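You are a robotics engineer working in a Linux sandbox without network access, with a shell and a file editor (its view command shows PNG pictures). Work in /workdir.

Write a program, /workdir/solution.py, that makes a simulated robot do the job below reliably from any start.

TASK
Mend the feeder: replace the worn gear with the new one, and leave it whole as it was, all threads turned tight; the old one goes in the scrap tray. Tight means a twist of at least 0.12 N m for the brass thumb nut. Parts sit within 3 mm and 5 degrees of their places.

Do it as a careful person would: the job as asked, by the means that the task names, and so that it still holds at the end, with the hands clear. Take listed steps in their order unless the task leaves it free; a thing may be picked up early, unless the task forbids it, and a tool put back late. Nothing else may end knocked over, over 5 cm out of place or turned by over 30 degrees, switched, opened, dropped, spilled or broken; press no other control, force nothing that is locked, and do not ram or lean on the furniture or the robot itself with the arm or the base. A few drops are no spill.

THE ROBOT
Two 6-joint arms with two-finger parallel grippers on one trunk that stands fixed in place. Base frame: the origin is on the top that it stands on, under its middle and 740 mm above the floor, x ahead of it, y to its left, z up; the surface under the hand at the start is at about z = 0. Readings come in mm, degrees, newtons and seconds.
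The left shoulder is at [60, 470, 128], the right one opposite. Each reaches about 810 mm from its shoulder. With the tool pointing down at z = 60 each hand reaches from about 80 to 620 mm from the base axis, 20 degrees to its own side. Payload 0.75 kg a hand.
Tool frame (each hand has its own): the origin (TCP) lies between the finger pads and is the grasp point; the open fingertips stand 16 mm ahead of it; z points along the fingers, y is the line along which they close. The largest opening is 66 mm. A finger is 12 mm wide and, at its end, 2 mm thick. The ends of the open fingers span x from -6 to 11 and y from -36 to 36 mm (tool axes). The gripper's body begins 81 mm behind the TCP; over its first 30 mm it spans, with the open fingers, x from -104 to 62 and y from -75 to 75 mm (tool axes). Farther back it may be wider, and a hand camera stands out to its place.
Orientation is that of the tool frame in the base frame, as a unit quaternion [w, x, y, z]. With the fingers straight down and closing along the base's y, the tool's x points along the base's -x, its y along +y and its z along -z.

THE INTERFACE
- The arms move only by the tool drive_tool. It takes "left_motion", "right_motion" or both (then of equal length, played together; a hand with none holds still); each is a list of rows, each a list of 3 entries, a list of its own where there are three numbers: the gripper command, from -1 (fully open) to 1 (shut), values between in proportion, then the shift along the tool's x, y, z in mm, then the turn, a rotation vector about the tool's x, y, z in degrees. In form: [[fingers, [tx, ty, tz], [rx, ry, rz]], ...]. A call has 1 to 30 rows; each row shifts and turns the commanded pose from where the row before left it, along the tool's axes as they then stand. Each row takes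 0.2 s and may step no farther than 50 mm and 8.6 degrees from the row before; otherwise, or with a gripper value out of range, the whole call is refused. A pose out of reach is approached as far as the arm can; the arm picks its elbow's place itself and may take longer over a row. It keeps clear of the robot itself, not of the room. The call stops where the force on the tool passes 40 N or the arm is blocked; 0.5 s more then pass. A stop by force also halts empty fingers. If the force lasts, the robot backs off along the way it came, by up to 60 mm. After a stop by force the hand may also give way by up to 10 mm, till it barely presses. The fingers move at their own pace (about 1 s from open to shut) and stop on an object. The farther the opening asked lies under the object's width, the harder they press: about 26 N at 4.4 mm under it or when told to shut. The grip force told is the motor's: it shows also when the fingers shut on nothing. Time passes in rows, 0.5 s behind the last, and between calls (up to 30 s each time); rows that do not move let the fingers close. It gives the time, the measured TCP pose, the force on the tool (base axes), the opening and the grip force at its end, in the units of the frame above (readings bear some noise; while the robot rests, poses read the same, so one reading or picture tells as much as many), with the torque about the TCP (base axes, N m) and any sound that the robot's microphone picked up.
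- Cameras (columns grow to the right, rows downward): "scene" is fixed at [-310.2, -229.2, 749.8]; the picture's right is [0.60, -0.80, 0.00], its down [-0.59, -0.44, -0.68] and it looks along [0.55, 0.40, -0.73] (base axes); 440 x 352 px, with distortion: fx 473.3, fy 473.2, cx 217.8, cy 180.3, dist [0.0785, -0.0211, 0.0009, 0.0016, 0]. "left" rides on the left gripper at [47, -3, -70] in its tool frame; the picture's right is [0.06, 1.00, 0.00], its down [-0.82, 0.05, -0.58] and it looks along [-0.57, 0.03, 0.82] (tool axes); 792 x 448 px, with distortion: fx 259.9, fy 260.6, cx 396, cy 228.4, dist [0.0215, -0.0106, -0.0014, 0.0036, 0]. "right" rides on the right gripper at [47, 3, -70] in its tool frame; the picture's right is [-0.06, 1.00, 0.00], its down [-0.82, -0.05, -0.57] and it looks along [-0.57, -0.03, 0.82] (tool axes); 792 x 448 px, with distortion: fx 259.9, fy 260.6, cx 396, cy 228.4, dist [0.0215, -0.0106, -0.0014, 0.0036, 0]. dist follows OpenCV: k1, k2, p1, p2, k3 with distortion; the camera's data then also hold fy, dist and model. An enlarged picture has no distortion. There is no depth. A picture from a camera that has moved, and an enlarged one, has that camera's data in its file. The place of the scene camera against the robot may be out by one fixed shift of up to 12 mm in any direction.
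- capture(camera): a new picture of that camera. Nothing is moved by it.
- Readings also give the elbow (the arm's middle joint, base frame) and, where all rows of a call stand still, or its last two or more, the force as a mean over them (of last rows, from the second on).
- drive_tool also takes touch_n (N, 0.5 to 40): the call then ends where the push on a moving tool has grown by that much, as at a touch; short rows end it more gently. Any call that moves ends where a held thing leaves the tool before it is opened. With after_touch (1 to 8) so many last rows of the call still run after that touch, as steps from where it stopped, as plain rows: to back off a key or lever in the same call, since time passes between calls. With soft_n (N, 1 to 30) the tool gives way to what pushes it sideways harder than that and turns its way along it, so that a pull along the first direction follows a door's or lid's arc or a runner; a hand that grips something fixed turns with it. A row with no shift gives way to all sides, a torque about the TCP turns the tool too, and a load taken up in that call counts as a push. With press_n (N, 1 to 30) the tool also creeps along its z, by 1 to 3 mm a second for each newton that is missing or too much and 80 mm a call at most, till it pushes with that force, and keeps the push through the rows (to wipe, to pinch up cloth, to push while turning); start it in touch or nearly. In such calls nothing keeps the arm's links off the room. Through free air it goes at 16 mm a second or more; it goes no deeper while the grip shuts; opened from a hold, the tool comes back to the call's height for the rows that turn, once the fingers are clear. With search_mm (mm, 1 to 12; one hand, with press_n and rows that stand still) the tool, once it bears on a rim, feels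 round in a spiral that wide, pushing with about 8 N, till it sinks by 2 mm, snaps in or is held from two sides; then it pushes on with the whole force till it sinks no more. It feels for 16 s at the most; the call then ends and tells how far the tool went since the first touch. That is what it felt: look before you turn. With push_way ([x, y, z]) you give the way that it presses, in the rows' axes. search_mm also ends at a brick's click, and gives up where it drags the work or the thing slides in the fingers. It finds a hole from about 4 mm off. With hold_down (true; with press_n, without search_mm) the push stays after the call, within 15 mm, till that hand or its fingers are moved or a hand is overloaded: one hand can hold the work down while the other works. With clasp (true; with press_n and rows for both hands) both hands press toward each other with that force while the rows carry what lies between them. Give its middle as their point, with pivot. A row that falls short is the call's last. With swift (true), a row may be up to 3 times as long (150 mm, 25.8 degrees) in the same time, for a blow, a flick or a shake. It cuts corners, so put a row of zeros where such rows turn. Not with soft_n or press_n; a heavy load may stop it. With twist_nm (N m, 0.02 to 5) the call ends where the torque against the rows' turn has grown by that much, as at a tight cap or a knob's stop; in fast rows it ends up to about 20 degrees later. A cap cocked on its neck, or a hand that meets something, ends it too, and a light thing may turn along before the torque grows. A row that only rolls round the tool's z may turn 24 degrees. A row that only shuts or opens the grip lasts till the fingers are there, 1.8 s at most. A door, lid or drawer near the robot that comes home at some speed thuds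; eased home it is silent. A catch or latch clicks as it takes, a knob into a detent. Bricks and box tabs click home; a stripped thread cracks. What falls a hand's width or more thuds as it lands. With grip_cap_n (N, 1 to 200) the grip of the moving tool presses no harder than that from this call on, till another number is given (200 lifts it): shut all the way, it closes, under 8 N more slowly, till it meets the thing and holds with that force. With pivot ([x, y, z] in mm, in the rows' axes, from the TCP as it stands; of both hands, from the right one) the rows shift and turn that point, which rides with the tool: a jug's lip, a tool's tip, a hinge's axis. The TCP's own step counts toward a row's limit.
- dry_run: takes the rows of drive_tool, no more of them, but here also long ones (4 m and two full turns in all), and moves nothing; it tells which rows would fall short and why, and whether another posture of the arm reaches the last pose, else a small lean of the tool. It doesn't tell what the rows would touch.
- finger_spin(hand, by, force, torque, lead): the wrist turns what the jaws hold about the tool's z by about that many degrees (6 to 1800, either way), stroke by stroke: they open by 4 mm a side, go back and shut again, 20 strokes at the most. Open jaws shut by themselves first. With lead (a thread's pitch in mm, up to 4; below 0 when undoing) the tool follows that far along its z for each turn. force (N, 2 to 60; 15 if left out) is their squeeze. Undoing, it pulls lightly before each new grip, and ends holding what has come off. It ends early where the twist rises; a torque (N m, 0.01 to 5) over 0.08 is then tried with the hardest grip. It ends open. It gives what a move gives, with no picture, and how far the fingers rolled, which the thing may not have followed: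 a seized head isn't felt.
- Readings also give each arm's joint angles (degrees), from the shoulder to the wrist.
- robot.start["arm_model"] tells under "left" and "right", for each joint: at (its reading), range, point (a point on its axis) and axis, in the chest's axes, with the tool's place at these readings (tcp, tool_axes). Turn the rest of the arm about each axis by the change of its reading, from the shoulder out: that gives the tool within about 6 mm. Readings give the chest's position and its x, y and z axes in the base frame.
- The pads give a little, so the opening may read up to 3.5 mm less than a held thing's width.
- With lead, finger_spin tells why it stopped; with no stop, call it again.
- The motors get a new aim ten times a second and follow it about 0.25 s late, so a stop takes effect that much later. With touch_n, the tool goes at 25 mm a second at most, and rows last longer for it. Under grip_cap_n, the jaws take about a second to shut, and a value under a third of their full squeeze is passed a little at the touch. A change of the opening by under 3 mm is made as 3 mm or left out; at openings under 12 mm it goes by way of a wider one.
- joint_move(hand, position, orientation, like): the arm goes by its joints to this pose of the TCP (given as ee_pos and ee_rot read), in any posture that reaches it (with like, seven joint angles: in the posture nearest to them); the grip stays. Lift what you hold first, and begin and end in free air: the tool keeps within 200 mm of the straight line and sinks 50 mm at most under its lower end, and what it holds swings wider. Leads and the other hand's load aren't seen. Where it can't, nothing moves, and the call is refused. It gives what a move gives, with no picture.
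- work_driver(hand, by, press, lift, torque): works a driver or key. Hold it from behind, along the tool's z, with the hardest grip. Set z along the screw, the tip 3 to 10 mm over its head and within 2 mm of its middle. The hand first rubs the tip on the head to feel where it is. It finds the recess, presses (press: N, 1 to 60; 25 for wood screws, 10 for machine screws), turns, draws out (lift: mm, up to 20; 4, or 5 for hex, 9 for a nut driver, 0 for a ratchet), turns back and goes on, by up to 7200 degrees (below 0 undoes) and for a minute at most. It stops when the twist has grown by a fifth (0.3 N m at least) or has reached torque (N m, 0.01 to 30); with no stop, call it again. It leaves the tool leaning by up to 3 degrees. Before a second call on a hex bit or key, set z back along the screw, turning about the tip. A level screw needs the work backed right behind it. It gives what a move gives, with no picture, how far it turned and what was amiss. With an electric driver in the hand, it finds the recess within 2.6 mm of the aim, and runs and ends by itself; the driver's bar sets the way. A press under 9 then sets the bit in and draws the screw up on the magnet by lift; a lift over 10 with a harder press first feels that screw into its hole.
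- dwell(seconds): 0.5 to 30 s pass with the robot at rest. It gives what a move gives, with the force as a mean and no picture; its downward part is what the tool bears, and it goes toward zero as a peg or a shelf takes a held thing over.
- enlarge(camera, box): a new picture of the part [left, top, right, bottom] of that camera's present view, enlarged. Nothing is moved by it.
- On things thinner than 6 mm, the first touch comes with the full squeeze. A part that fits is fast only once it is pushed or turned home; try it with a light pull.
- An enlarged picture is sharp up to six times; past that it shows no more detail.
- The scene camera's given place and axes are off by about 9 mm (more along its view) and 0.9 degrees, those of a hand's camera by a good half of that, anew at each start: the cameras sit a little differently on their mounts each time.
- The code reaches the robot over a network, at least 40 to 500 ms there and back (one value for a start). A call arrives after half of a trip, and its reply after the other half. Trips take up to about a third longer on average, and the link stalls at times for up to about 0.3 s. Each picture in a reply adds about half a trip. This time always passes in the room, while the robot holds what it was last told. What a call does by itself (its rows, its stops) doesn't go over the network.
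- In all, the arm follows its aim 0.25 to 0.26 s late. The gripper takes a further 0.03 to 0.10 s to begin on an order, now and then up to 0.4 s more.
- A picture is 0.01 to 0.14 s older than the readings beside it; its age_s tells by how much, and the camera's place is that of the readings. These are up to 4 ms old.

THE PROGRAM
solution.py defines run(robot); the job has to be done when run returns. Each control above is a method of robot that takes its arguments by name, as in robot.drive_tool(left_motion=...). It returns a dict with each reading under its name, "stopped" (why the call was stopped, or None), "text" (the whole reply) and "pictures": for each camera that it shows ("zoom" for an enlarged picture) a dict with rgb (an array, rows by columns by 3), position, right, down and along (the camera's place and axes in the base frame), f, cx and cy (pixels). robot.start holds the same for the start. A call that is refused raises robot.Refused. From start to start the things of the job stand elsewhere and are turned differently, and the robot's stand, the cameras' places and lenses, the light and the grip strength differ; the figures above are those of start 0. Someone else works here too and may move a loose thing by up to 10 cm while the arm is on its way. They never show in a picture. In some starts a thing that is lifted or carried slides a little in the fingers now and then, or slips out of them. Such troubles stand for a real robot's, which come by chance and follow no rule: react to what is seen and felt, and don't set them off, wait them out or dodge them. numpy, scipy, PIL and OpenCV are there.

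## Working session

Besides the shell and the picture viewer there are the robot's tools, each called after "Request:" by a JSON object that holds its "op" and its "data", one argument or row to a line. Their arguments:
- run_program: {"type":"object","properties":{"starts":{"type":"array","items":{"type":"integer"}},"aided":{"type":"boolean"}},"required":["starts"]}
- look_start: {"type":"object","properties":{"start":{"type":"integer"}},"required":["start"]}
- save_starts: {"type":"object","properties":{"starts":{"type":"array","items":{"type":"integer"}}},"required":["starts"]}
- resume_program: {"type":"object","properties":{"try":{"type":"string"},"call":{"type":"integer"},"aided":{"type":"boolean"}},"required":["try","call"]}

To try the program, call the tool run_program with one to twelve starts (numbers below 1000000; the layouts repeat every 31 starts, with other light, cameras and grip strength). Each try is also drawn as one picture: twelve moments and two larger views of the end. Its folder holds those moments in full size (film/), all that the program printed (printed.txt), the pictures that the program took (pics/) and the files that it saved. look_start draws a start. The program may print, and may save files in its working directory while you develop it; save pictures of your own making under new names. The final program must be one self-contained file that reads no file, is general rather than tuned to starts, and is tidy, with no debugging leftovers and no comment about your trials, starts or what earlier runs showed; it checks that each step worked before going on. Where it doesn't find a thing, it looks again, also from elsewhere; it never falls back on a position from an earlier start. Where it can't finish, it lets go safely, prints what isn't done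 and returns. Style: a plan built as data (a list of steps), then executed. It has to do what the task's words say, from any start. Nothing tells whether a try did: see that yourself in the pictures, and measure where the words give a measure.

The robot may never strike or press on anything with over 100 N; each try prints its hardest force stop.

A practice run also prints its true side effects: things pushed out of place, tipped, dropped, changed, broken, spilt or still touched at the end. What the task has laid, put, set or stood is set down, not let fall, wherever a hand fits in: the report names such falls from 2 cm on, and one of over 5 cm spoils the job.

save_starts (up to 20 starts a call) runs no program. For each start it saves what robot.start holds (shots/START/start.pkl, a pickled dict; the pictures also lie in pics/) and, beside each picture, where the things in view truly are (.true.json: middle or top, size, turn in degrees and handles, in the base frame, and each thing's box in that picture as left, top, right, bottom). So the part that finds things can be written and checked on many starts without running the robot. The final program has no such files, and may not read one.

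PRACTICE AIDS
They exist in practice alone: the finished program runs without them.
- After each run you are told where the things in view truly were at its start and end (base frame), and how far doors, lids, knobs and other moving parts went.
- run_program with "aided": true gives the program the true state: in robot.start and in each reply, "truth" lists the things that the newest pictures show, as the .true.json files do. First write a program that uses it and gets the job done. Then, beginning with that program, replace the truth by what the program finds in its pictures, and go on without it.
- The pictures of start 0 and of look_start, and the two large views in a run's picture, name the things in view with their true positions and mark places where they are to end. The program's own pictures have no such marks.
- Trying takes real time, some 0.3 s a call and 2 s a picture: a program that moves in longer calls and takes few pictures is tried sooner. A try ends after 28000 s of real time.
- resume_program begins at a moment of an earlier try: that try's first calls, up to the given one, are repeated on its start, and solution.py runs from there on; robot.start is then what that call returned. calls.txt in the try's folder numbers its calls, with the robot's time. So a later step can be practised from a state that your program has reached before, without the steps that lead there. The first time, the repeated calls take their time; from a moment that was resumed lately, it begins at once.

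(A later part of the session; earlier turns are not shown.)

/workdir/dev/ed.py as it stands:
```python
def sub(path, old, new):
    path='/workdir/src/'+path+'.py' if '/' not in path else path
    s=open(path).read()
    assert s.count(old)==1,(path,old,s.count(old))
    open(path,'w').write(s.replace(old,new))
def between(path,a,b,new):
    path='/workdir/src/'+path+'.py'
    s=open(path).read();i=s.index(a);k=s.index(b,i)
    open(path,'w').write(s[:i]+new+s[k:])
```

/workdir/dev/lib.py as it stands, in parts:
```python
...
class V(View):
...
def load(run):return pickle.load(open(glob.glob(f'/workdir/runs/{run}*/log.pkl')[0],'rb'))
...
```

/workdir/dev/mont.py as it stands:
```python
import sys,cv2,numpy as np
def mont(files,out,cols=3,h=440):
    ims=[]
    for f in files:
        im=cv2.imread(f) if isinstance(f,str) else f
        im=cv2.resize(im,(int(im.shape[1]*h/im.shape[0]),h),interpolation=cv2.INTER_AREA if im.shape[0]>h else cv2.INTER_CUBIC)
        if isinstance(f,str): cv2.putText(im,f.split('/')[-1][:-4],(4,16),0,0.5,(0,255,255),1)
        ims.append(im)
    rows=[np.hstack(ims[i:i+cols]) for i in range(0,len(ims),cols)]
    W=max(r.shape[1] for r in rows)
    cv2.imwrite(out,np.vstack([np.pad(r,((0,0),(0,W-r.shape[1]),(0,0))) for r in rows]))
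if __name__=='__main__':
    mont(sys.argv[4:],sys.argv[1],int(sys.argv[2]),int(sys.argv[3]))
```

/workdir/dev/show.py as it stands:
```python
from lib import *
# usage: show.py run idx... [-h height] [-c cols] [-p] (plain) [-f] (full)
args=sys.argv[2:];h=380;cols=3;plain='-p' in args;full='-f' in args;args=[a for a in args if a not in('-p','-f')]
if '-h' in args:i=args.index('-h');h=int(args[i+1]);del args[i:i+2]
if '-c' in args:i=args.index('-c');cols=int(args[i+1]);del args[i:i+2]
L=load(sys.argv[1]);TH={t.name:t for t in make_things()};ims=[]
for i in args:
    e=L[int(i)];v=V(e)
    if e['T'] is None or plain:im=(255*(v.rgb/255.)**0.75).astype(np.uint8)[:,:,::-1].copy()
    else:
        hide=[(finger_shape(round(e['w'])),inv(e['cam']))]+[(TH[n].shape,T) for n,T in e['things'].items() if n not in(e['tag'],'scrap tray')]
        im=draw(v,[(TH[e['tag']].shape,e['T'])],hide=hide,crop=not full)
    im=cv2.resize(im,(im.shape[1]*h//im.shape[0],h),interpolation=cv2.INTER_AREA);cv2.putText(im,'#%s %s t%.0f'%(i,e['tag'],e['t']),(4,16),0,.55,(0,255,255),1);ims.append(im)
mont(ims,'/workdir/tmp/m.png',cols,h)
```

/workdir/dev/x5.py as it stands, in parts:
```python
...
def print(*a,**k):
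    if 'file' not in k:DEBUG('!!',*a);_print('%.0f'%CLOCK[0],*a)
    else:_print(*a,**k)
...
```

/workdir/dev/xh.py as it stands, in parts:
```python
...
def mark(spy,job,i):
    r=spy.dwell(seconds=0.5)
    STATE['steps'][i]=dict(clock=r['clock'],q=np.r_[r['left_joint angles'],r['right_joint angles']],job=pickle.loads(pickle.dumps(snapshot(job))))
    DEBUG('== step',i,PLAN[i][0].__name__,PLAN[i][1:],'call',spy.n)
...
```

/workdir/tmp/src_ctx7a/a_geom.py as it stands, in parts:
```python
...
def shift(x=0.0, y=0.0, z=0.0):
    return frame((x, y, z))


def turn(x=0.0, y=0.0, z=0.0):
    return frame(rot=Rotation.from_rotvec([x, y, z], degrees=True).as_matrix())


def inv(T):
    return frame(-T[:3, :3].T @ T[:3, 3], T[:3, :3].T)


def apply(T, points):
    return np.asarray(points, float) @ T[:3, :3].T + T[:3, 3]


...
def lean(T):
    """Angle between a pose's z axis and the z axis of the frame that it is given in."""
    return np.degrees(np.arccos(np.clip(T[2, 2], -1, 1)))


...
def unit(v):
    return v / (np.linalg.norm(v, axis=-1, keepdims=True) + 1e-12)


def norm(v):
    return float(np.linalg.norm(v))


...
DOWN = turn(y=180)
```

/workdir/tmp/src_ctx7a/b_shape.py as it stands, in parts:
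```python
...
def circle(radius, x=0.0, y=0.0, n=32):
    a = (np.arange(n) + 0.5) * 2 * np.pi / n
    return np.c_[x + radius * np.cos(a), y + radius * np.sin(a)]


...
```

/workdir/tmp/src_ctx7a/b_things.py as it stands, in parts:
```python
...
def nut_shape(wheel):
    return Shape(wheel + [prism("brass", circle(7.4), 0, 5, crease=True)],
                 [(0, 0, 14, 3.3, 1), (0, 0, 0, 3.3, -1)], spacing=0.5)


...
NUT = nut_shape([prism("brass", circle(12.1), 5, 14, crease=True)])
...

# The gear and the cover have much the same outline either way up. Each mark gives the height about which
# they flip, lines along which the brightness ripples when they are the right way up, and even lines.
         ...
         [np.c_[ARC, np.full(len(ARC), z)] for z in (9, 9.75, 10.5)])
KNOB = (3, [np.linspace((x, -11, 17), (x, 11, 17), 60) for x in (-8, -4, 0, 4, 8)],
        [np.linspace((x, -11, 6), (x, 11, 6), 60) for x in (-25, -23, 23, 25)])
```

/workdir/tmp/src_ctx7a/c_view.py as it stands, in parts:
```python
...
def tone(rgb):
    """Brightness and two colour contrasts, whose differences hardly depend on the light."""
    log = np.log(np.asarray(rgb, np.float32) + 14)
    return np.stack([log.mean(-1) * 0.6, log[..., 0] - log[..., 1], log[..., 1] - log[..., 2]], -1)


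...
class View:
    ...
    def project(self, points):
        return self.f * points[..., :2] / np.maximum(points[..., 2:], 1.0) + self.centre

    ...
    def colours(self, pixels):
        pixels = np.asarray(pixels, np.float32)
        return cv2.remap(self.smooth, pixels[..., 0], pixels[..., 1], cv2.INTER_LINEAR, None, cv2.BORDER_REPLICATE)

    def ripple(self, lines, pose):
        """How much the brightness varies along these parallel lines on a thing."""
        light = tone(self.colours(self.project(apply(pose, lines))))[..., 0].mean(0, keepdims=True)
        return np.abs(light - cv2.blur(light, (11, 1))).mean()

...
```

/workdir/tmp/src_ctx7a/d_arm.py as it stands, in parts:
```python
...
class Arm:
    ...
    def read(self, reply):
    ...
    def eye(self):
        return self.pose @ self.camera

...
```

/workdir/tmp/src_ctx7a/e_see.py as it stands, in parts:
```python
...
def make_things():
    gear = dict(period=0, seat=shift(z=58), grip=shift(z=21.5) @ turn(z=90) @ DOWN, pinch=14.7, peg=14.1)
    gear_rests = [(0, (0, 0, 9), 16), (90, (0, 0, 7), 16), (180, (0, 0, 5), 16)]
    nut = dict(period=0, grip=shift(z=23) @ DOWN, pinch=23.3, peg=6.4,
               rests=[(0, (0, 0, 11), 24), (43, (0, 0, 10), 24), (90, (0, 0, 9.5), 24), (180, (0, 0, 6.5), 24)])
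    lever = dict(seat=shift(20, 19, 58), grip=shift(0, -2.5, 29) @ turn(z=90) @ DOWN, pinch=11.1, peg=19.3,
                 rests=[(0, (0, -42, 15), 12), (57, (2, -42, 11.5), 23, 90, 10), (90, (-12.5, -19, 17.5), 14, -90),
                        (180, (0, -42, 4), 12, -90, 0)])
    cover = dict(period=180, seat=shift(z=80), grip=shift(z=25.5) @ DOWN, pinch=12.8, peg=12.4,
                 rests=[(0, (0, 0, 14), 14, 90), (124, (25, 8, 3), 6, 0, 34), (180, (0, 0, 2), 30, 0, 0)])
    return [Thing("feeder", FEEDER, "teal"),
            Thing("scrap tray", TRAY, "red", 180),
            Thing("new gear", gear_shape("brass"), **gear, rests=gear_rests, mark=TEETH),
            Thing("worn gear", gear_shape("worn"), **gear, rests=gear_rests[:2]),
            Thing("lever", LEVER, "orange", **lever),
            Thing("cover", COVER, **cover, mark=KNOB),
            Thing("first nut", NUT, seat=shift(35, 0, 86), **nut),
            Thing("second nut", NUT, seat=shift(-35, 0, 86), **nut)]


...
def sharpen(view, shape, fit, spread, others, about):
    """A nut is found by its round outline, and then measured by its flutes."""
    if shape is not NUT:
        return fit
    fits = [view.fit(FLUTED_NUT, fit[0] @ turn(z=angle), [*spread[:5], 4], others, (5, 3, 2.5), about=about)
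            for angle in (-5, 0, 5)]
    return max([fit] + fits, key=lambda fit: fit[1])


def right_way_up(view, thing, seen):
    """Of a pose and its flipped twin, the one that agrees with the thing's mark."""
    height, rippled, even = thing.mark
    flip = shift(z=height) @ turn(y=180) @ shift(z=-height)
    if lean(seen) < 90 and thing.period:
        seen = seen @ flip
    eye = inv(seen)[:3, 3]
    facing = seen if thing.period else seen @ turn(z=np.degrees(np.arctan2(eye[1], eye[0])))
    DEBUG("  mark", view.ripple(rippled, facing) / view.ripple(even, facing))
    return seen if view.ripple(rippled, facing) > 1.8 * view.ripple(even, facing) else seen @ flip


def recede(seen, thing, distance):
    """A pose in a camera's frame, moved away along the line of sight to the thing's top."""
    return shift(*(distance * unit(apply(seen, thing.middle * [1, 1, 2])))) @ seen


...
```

View /workdir/tmp/m.png

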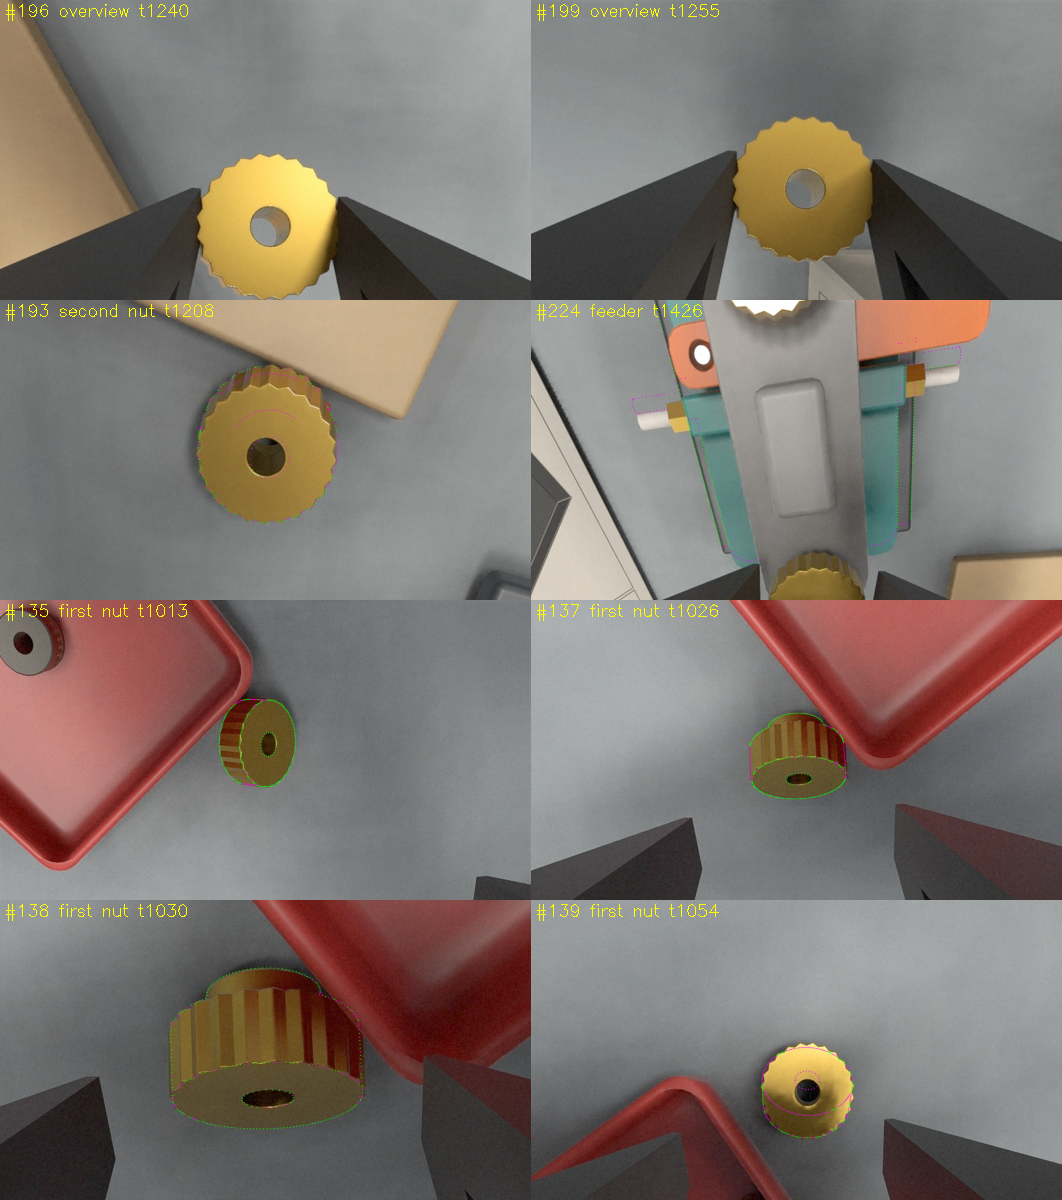

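```bash
cd /workdir; PYTHONPATH=dev python3 - <<'E'
from ed import *
between('b_things','# The gear and the cover have much','KNOB = ','''# Some parts have much the same outline either way up. Each mark gives the height about which the part flips, the end
# on which it lies (1 top, -1 foot, 0 neither), lines along which the brightness ripples there, and even lines.
ARC = circle(7.8, n=240)[np.arange(-37, 37)]
TEETH = (7, 0, [np.c_[ARC, np.full(len(ARC), z)] for z in (3.5, 4.25, 5)],
         [np.c_[ARC, np.full(len(ARC), z)] for z in (9, 9.75, 10.5)])
BOSS = (9.5, -1, [np.linspace((x, 5.4 * side, 0), (x, 8.8 * side, 0), 25) for x in (-1, 0, 1) for side in (1, -1)],
        [np.linspace((-1.7, y * side, 0), (1.7, y * side, 0), 25) for y in (5.3, 5.8, 9) for side in (1, -1)])
''')
sub('b_things','KNOB = (3, [','KNOB = (3, 1, [')
sub('b_things','(0, 0, 0, 3.3, -1)], spacing=0.5)','(0, 0, 0, 3.95, -1)], spacing=0.5)')
between('e_see','def right_way_up','def recede','''def right_way_up(view, thing, seen):
    """Of a pose and its flipped twin, the one that agrees with the thing's mark."""
    height, end, rippled, even = thing.mark
    flip = shift(z=height) @ turn(y=180) @ shift(z=-height)
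    if end and abs(unit(inv(seen)[:3, 3])[2]) < 0.7:
        return seen
    if end * inv(seen)[2, 3] < 0:
        seen = seen @ flip
    x, y, _ = inv(seen)[:3, 3]
    facing = seen if thing.period else seen @ turn(z=np.degrees(np.arctan2(y, x)))
    DEBUG("  mark", view.ripple(rippled, facing) / view.ripple(even, facing))
    return seen if view.ripple(rippled, facing) > 1.8 * view.ripple(even, facing) else seen @ flip


''')
sub('e_see','grip=shift(z=23) @ DOWN, pinch=23.3, peg=6.4,','grip=shift(z=23) @ DOWN, pinch=23.3, peg=6.4, mark=BOSS,')
sub('e_see','others, (5, 3, 2.5), about=about)','others, (8, 5, 3, 2.5), about=about)')
E
cat > dev/t4.py <<'E'
from lib import *
TH={t.name:t for t in make_things()}
out=[]
def DEBUG(*a):out.append(a[1])
for f in sorted(glob.glob('/workdir/runs/03[0-9]*/log.pkl')):
    L=pickle.load(open(f,'rb'));row=[]
    for i,e in enumerate(L):
        if 'nut' not in e['tag'] or e['T'] is None or e['held']:continue
        W=e['pose']@e['cam']@e['T']
        if W[2,3]>40 or 20<lean(W)<160:continue
        v=V(e);th=TH[e['tag']];terms=[5,5,5,1,1,5],[],shift(z=7)
        fit=v.fit(NUT,e['T'],terms[0],(),(5,3,2.5),about=terms[2]);T,s,_=sharpen(v,NUT,fit,*terms)
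        if s<0.5:continue
        out.clear();R=right_way_up(v,th,T);W=e['pose']@e['cam']@R
        row.append('#%d %.1f(d%.0f s%.2f z%.0f)'%(i,out[0] if out else -1,norm(T[:3,3]),s,W[2,3]))
    print(f.split('/')[-2],' '.join(row))
E
cd dev; python3 t4.py
```

```text
  mark 0.74426425
  mark 0.34451175
  mark 0.86248165
  mark 0.4519648
  mark 1.2864262
  mark 0.7604585
030_start40 #36 -1.0(d118 s0.89 z0) #66 -1.0(d111 s0.87 z0) #127 -1.0(d156 s0.91 z2) #128 -1.0(d120 s0.93 z0) #155 -1.0(d158 s0.90 z2) #156 -1.0(d122 s0.90 z1)
  mark 0.8152469
  mark 0.934165
  mark 0.7607591
  mark 0.47308832
  mark 1.2702193
  mark 0.7415985
030_start46 #50 -1.0(d126 s0.93 z0) #96 -1.0(d105 s0.90 z-0) #160 -1.0(d162 s0.91 z1) #161 -1.0(d129 s0.92 z1) #187 -1.0(d151 s0.87 z1) #188 -1.0(d114 s0.87 z0)
  mark 0.75746936
  mark 1.1695608
  mark 0.32390258
  mark 0.5643136
  mark 0.41618562
  mark 2.4665446
  mark 0.8895426
  mark 0.8320145
  mark 0.50060666
030_start47 #43 -1.0(d112 s0.92 z-0) #65 -1.0(d116 s0.86 z2) #133 -1.0(d165 s0.85 z1) #140 -1.0(d255 s0.88 z1) #141 -1.0(d195 s0.82 z1) #142 -1.0(d164 s0.86 z20) #143 -1.0(d130 s0.92 z1) #171 -1.0(d155 s0.87 z1) #172 -1.0(d118 s0.86 z1)
  mark 1.2038624
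  mark 0.8399839
  mark 0.76765615
  mark 1.8466989
  mark 2.138699
  mark 0.903366
030_start48 #35 -1.0(d113 s0.92 z-0) #57 -1.0(d117 s0.90 z1) #122 -1.0(d169 s0.87 z0) #123 -1.0(d125 s0.88 z20) #150 -1.0(d157 s0.87 z20) #151 -1.0(d122 s0.90 z0)
  mark 1.2038021
  mark 1.4835758
  mark 0.936428
  mark 1.1282467
  mark 1.8745784
  mark 2.3752005
030_start50 #35 -1.0(d118 s0.91 z-1) #57 -1.0(d120 s0.88 z-0) #140 -1.0(d166 s0.90 z0) #141 -1.0(d122 s0.89 z-0) #167 -1.0(d161 s0.90 z19) #168 -1.0(d123 s0.90 z19)
  mark 1.7932675
  mark 0.7422866
  mark 1.0643454
  mark 1.9215821
  mark 0.5893133
  mark 0.8575156
030_start51 #36 -1.0(d121 s0.91 z-1) #58 -1.0(d107 s0.85 z1) #114 -1.0(d165 s0.87 z-1) #115 -1.0(d124 s0.89 z18) #142 -1.0(d146 s0.83 z1) #143 -1.0(d105 s0.86 z0)
  mark 0.8786895
  mark 2.13106
  mark 0.9297864
  mark 1.201875
  mark 1.5888537
  mark 0.89780146
031_start38 #42 -1.0(d120 s0.90 z-1) #64 -1.0(d118 s0.88 z19) #129 -1.0(d158 s0.88 z1) #130 -1.0(d123 s0.91 z0) #164 -1.0(d158 s0.85 z1) #165 -1.0(d123 s0.87 z1)
  mark 1.2454803
  mark 1.5173573
  mark 1.0677938
  mark 0.93446827
  mark 0.93452257
  mark 0.8667446
031_start41 #35 -1.0(d133 s0.89 z1) #57 -1.0(d134 s0.89 z-0) #112 -1.0(d170 s0.89 z1) #113 -1.0(d135 s0.89 z1) #140 -1.0(d174 s0.89 z-1) #141 -1.0(d130 s0.90 z-1)
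  mark 0.46405748
  mark 0.82244164
  mark 1.8619088
  mark 1.0639062
  mark 0.7908479
  mark 0.597594
031_start44 #35 -1.0(d121 s0.91 z-1) #85 -1.0(d121 s0.89 z0) #144 -1.0(d162 s0.89 z18) #145 -1.0(d124 s0.90 z-1) #171 -1.0(d160 s0.89 z1) #172 -1.0(d122 s0.92 z-0)
  mark 1.6993866
  mark 1.7024829
  mark 1.527555
  mark 1.8027653
  mark 0.9668462
  mark 1.7937734
031_start45 #35 -1.0(d122 s0.91 z-0) #57 -1.0(d120 s0.88 z-1) #123 -1.0(d162 s0.91 z-0) #124 -1.0(d125 s0.90 z19) #152 -1.0(d159 s0.90 z0) #153 -1.0(d123 s0.91 z-0)
  mark 1.6047846
  mark 0.49909157
  mark 0.7624796
  mark 1.2619003
  mark 4.79165
  mark 0.7936256
031_start52 #35 -1.0(d123 s0.87 z0) #57 -1.0(d126 s0.89 z-0) #111 -1.0(d164 s0.88 z0) #112 -1.0(d121 s0.89 z1) #138 -1.0(d158 s0.86 z19) #139 -1.0(d124 s0.91 z-1)
  mark 0.8152028
  mark 0.5988317
  mark 0.86962503
  mark 0.5421083
  mark 1.02515
  mark 0.8001784
031_start53 #96 -1.0(d122 s0.91 z1) #126 -1.0(d126 s0.89 z0) #182 -1.0(d161 s0.88 z0) #183 -1.0(d123 s0.91 z-0) #220 -1.0(d168 s0.89 z1) #221 -1.0(d129 s0.88 z1)
  mark 0.6037299
  mark 0.7644897
  mark 1.3737911
  mark 0.4234864
  mark 1.5262675
  mark 1.0485092
031_start55 #65 -1.0(d113 s0.89 z-0) #119 -1.0(d127 s0.82 z1) #186 -1.0(d157 s0.88 z1) #187 -1.0(d116 s0.91 z0) #220 -1.0(d168 s0.90 z0) #221 -1.0(d130 s0.84 z1)
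  mark 0.88038087
  mark 0.99893355
  mark 0.9835451
  mark 0.2073835
  mark 2.7333639
  mark 1.0987419
031_start56 #43 -1.0(d113 s0.88 z1) #65 -1.0(d121 s0.84 z0) #118 -1.0(d160 s0.90 z1) #119 -1.0(d121 s0.86 z1) #182 -1.0(d161 s0.90 z19) #183 -1.0(d121 s0.85 z0)
  mark 0.740312
  mark 0.080922775
  mark 0.071059845
  mark 0.09934858
031_start57 #141 -1.0(d113 s0.86 z0) #278 -1.0(d237 s0.54 z1) #286 -1.0(d246 s0.52 z-0) #317 -1.0(d249 s0.51 z1)
  mark 1.7584025
  mark 1.1026703
  mark 1.4951042
  mark 1.2814305
  mark 0.20599283
  mark 0.68776333
031_start89 #35 -1.0(d112 s0.88 z1) #57 -1.0(d109 s0.86 z-1) #128 -1.0(d155 s0.90 z0) #129 -1.0(d117 s0.87 z0) #156 -1.0(d158 s0.87 z-1) #157 -1.0(d114 s0.91 z-1)
  mark 1.6925148
033_start23 #62 -1.0(d121 s0.90 z-0)
  mark 1.8578154
  mark 1.7518159
  mark 1.7516911
  mark 1.176766
  mark 1.4551865
  mark 1.5920094
034_start23 #3 -1.0(d239 s0.85 z18) #4 -1.0(d186 s0.90 z0) #5 -1.0(d166 s0.86 z1) #6 -1.0(d133 s0.86 z1) #32 -1.0(d156 s0.87 z1) #33 -1.0(d119 s0.89 z0)
  mark 1.4697461
  mark 1.2793705
  mark 0.73549116
  mark 0.85508615
035_start0 #63 -1.0(d128 s0.89 z-0) #85 -1.0(d119 s0.88 z0) #181 -1.0(d162 s0.86 z1) #182 -1.0(d131 s0.87 z0)
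  mark 1.5414528
  mark 0.28061152
  mark 1.0946769
  mark 2.2527032
  mark 2.7203157
  mark 1.3395975
  mark 1.0424675
  mark 1.4891744
  mark 2.1257668
  mark 1.9311788
  mark 0.61978245
  mark 0.32460713
035_start1 #43 -1.0(d125 s0.87 z0) #67 -1.0(d112 s0.86 z0) #164 -1.0(d163 s0.88 z1) #165 -1.0(d126 s0.88 z19) #172 -1.0(d248 s0.74 z10) #173 -1.0(d184 s0.54 z-3) #178 -1.0(d243 s0.90 z-1) #179 -1.0(d186 s0.84 z-0) #180 -1.0(d155 s0.92 z20) #181 -1.0(d124 s0.84 z19) #215 -1.0(d152 s0.88 z1) #216 -1.0(d116 s0.86 z1)
  mark 10.80197
  mark 4.2067213
  mark 1.4861414
  mark 36.167538
  mark 116.24006
  mark 0.89273787
  mark 1.5914633
  mark 0.9873469
  mark 0.8977408
  mark 1.6962684
  mark 1.0235916
  mark 0.92404956
  mark 2.0568428
  mark 32.225643
  mark 2.1601315
  mark 14.386667
  mark 4.141147
  mark 6.7061553
  mark 3.6014984
  mark 14.804605
  mark 8.765254
035_start2 #39 -1.0(d232 s0.81 z8) #40 -1.0(d171 s0.63 z12) #68 -1.0(d118 s0.87 z-0) #155 -1.0(d145 s0.89 z15) #156 -1.0(d111 s0.97 z15) #163 -1.0(d245 s0.85 z0) #164 -1.0(d183 s0.90 z1) #165 -1.0(d163 s0.90 z1) #166 -1.0(d129 s0.86 z0) #174 -1.0(d250 s0.77 z-5) #175 -1.0(d186 s0.53 z-6) #183 -1.0(d251 s0.78 z1) #184 -1.0(d195 s0.90 z20) #185 -1.0(d155 s0.92 z2) #186 -1.0(d122 s0.93 z2) #193 -1.0(d243 s0.75 z8) #194 -1.0(d188 s0.85 z15) #197 -1.0(d267 s0.70 z9) #210 -1.0(d268 s0.78 z8) #214 -1.0(d269 s0.70 z15) #215 -1.0(d210 s0.78 z15) #216 -1.0(d164 s0.81 z15) #217 -1.0(d129 s0.78 z15)
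  mark 1.3228236
  mark 1.0665618
035_start3 #35 -1.0(d124 s0.86 z1) #57 -1.0(d123 s0.85 z0)
  mark 1.2167526
  mark 0.76603615
  mark 0.81537443
  mark 1.0330528
  mark 0.8749087
  mark 0.5622711
  mark 0.359669
  mark 2.038862
  mark 1.0757004
  mark 1.4804729
  mark 1.6399032
  mark 0.4094941
  mark 0.6622934
  mark 0.80067736
  mark 1.710816
  mark 0.63923156
035_start4 #35 -1.0(d124 s0.90 z-0) #57 -1.0(d122 s0.92 z-1) #143 -1.0(d162 s0.88 z0) #144 -1.0(d127 s0.90 z0) #152 -1.0(d236 s0.82 z-0) #153 -1.0(d185 s0.81 z0) #154 -1.0(d157 s0.89 z0) #155 -1.0(d123 s0.89 z19) #183 -1.0(d162 s0.89 z0) #184 -1.0(d124 s0.92 z0) #192 -1.0(d213 s0.62 z4) #194 -1.0(d141 s0.60 z1) #208 -1.0(d254 s0.86 z0) #209 -1.0(d202 s0.83 z0) #210 -1.0(d160 s0.90 z1) #211 -1.0(d126 s0.87 z1)
  mark 1.4433167
  mark 1.7347611
  mark 0.6088795
  mark 0.6971988
  mark 0.6773303
  mark 0.6784789
  mark 0.36370364
  mark 0.9853139
  mark 0.7348749
  mark 1.6998178
035_start5 #35 -1.0(d127 s0.86 z1) #57 -1.0(d128 s0.87 z-0) #126 -1.0(d165 s0.88 z1) #127 -1.0(d126 s0.90 z1) #146 -1.0(d258 s0.94 z1) #147 -1.0(d209 s0.87 z2) #148 -1.0(d161 s0.89 z2) #149 -1.0(d127 s0.91 z2) #175 -1.0(d166 s0.89 z0) #176 -1.0(d126 s0.89 z0)
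```

```bash
cd /workdir/dev; cat > t4.py <<'E'
import lib
from lib import *
lib.DEBUG=lambda *a:0
import os
TH={t.name:t for t in make_things()}
FL={'035_start2':[39,40,155,156,193,194,197,210,214,215,216,217]}
if not os.path.exists('/workdir/tmp/nuts.pkl'):
  D=[]
  for f in sorted(glob.glob('/workdir/runs/03[0-9]*/log.pkl')):
    L=pickle.load(open(f,'rb'));run=f.split('/')[-2]
    for i,e in enumerate(L):
        if 'nut' not in e['tag'] or e['T'] is None or e['held']:continue
        W=e['pose']@e['cam']@e['T']
        if W[2,3]>40 or 20<lean(W)<160:continue
        v=V(e);terms=[5,5,5,1,1,5],[],shift(z=7)
        fit=v.fit(NUT,e['T'],terms[0],(),(5,3,2.5),about=terms[2]);T,s,_=sharpen(v,NUT,fit,*terms)
        if s<0.6:continue
        D.append((run,i,e,T,s,i in FL.get(run,())))
  pickle.dump(D,open('/workdir/tmp/nuts.pkl','wb'))
D=pickle.load(open('/workdir/tmp/nuts.pkl','rb'))
flip=shift(z=9.5)@turn(y=180)@shift(z=-9.5);R=[]
for run,i,e,T,s,fl in D:
    v=V(e)
    if inv(T)[2,3]>0:T=T@flip
    x,y,_=inv(T)[:3,3];T=T@turn(z=np.degrees(np.arctan2(y,x)))
    a,b=v.ripple(BOSS[2],T),v.ripple(BOSS[3],T)
    R.append((a*1000,b*1000,fl,run,i,norm(T[:3,3]),s))
for r in R:
    if r[2]:print('flipped',np.array(r[:2]),r[3:])
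up=sorted([r for r in R if not r[2]],key=lambda r:-(r[0]-1.8*r[1]))
for r in up[:8]:print('up',np.array(r[:2]),r[3:])
print(len(up))
E
python3 t4.py
```

```text
flipped [22.03  2.04] ('035_start2', 39, 231.8711575801092, 0.8069373283931665)
flipped [19.72  4.69] ('035_start2', 40, 171.06342777500038, 0.6307072590907429)
flipped [31.81  0.88] ('035_start2', 155, 145.3575187822035, 0.8853021598924636)
flipped [55.15  0.47] ('035_start2', 156, 111.20354302040259, 0.9727090605136675)
flipped [27.97  0.87] ('035_start2', 193, 243.14351979580547, 0.7519904917249256)
flipped [16.9   7.82] ('035_start2', 194, 187.5181595501967, 0.8498007344433091)
flipped [17.67  1.23] ('035_start2', 197, 247.75874856889124, 0.696571165963466)
flipped [14.71  3.55] ('035_start2', 210, 249.53262383709165, 0.7840844423791283)
flipped [19.33  2.88] ('035_start2', 214, 249.89289840320575, 0.7036773139748894)
flipped [16.9   4.69] ('035_start2', 215, 191.7642879809657, 0.7814511514323205)
flipped [26.21  1.77] ('035_start2', 216, 146.0459260103163, 0.8083500646660415)
flipped [26.16  2.98] ('035_start2', 217, 112.03565137581725, 0.7823421284817637)
up [10.84  3.98] ('035_start1', 172, 228.8383601761299, 0.7365369377894327)
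up [5.16 1.08] ('031_start52', 138, 140.085666122549, 0.8610988345018141)
up [26.38 14.01] ('035_start2', 186, 111.10780654087074, 0.9298920172946706)
up [4.01 1.78] ('035_start1', 165, 109.06223489996687, 0.8819412855006514)
up [4.66 2.19] ('031_start38', 64, 100.31301684775966, 0.882202034565089)
up [4.65 2.26] ('035_start2', 184, 176.29614333584686, 0.8980254606059521)
up [3.58 1.69] ('035_start1', 180, 136.7971503417063, 0.9207904299643669)
up [1.48 0.54] ('031_start56', 182, 142.88783091230331, 0.902932289395201)
154
```

```bash
cd /workdir/dev; python3 - <<'E'
s=open('t4.py').read()
s=s.replace("a,b=v.ripple(BOSS[2],T),v.ripple(BOSS[3],T)","""def rip(lines):
        light=tone(v.colours(v.project(apply(T,lines))))[...,0]
        return np.percentile(np.abs(light-cv2.blur(light,(11,1))).mean(1),30)
    a,b=rip(BOSS[2]),rip(BOSS[3])""")
open('t5.py','w').write(s)
E
python3 t5.py; python3 show.py 035_start2 186 194 40 -c 3 -h 350; cat teeth.py | head -40
```

```text
flipped [22.67  1.32] ('035_start2', 39, 231.8711575801092, 0.8069373283931665)
flipped [60.01  4.41] ('035_start2', 40, 171.06342777500038, 0.6307072590907429)
flipped [31.64  0.9 ] ('035_start2', 155, 145.3575187822035, 0.8853021598924636)
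flipped [53.9   1.05] ('035_start2', 156, 111.20354302040259, 0.9727090605136675)
flipped [27.55  1.03] ('035_start2', 193, 243.14351979580547, 0.7519904917249256)
flipped [48.    3.41] ('035_start2', 194, 187.5181595501967, 0.8498007344433091)
flipped [18.31  1.28] ('035_start2', 197, 247.75874856889124, 0.696571165963466)
flipped [13.44  1.39] ('035_start2', 210, 249.53262383709165, 0.7840844423791283)
flipped [24.97  1.39] ('035_start2', 214, 249.89289840320575, 0.7036773139748894)
flipped [52.57  3.18] ('035_start2', 215, 191.7642879809657, 0.7814511514323205)
flipped [33.43  1.46] ('035_start2', 216, 146.0459260103163, 0.8083500646660415)
flipped [22.5  2.3] ('035_start2', 217, 112.03565137581725, 0.7823421284817637)
up [11.76  4.4 ] ('035_start1', 172, 228.8383601761299, 0.7365369377894327)
up [6.73 2.91] ('035_start2', 185, 143.71385171895727, 0.9225826131352404)
up [26.32 13.83] ('035_start2', 186, 111.10780654087074, 0.9298920172946706)
up [1.91 0.66] ('035_start1', 164, 145.24764729563108, 0.8783607988070123)
up [2.25 0.96] ('031_start44', 144, 143.5682746775742, 0.8920455314529279)
up [3.28 1.61] ('031_start89', 129, 99.22768520273038, 0.8708997618849943)
up [2.79 1.4 ] ('031_start89', 35, 94.9408818928816, 0.8765088586652392)
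up [3.54 1.95] ('030_start48', 150, 139.4323970595838, 0.8709851671761966)
154
from lib import *
def ripple(view,seen,lines):
    light=tone(view.colours(view.project(apply(seen,lines))))[...,0].mean(0)
    return np.abs(light-cv2.blur(light[None],(11,1))[0]).mean()
arc=circle(7.8,n=240)[np.arange(-37,37)]
ring=lambda hs:np.array([np.c_[arc,np.full(len(arc),z)] for z in hs])
cross=lambda xs,z:np.array([np.linspace((x,-11,z),(x,11,z),60) for x in xs])
G=[];C=[];C0=[]
for f in sorted(glob.glob('/workdir/runs/0[23][0189]_*/log.pkl')):
    if f.split('/')[-2][:3] not in('028','029','030','031'):continue
    L=pickle.load(open(f,'rb'))
    for i,e in enumerate(L):
        if e['T'] is None or e['held']:continue
        W=e['pose']@e['cam']@e['T']
        if e['tag']=='new gear' and W[2,3]<25:
            v=V(e);eye=inv(e['T'])[:3,3];T=e['T']@turn(z=np.degrees(np.arctan2(eye[1],eye[0])))
            if 140<norm(eye)<200:G.append(ripple(v,T,ring([3.5,4.25,5]))/ripple(v,T,ring([9,9.75,10.5])))
        if e['tag']=='cover' and W[2,3]<25:
            v=V(e);T=e['T']
            if norm(inv(T)[:3,3])>140:
                C.append(ripple(v,T,cross(range(-8,9,4),17))/ripple(v,T,cross([-25,-23,23,25],6)))
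                C0.append(ripple(v,T,cross([-26,-24,22,24,26],6))/ripple(v,T,cross([-25,-23,23,25],6)))
print(np.sort(G));print(np.sort(C));print(np.sort(C0))
```

View /workdir/tmp/m.png

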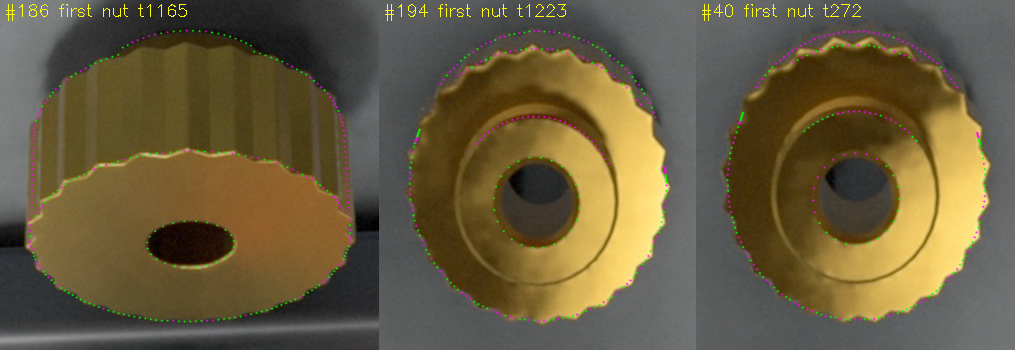

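```bash
cd /workdir/dev; cat > t6.py <<'E'
from lib import *
def rip(v,T,lines):
    light=tone(v.colours(v.project(apply(T,lines))))[...,0]
    return np.percentile(np.abs(light-cv2.blur(light,(11,1))).mean(1),30)
G=[];C=[];C0=[];F=[]
cross=lambda xs,z:np.array([np.linspace((x,-11,z),(x,11,z),60) for x in xs])
for f in sorted(glob.glob('/workdir/runs/0[23][01895]_*/log.pkl')):
    if f.split('/')[-2][:3] not in('028','029','030','031','035'):continue
    L=pickle.load(open(f,'rb'))
    for i,e in enumerate(L):
        if e['T'] is None or e['held']:continue
        W=e['pose']@e['cam']@e['T']
        if e['tag']=='new gear' and W[2,3]<25 and lean(W)<20:
            v=V(e);eye=inv(e['T'])[:3,3];T=e['T']@turn(z=np.degrees(np.arctan2(eye[1],eye[0])))
            if 140<norm(eye)<215:G.append((rip(v,T,TEETH[2])/rip(v,T,TEETH[3]),v.ripple(TEETH[2],T)/v.ripple(TEETH[3],T)))
        if e['tag']=='cover' and W[2,3]<25:
            v=V(e);T=e['T']
            if lean(W)>160:
                T=T@shift(z=3)@turn(y=180)@shift(z=-3);F.append((rip(v,T,KNOB[2])/rip(v,T,KNOB[3]),v.ripple(KNOB[2],T)/v.ripple(KNOB[3],T)))
            elif norm(inv(T)[:3,3])>140 and lean(W)<20:C.append((rip(v,T,KNOB[2])/rip(v,T,KNOB[3]),v.ripple(KNOB[2],T)/v.ripple(KNOB[3],T)))
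for X in(G,C,F):print(np.sort(X,0).T[:,:14],len(X))
E
python3 t6.py; grep -h "mark" ../runs/035*/debug.txt | tr '\n' ' '
```

```text
[[2.73 3.15 3.16 3.26 3.34 3.35 3.71 4.14 4.29 4.3  4.31 4.4  4.45 4.55]
 [3.37 3.41 3.47 3.63 4.19 4.27 4.75 4.88 5.12 5.12 5.18 5.2  5.28 5.3 ]] 59
[[ 1.    1.28  4.68  4.94  5.4   5.62  5.97  6.03  6.69  6.93  7.    7.01  7.06  7.44]
 [ 0.74  1.55  7.89  8.02  8.37  9.4   9.79  9.88  9.9   9.97 10.08 10.66 11.3  11.9 ]] 35
[[1.05 1.29]
 [1.02 1.28]] 2
126   mark 11.89 132   mark 12.71 117   mark 7.69 681   mark 5.04 738   mark 9.46 126   mark 13.45 472   mark 1.47 128   mark 8.59 137   mark 7.01 545   mark 21.58 
```

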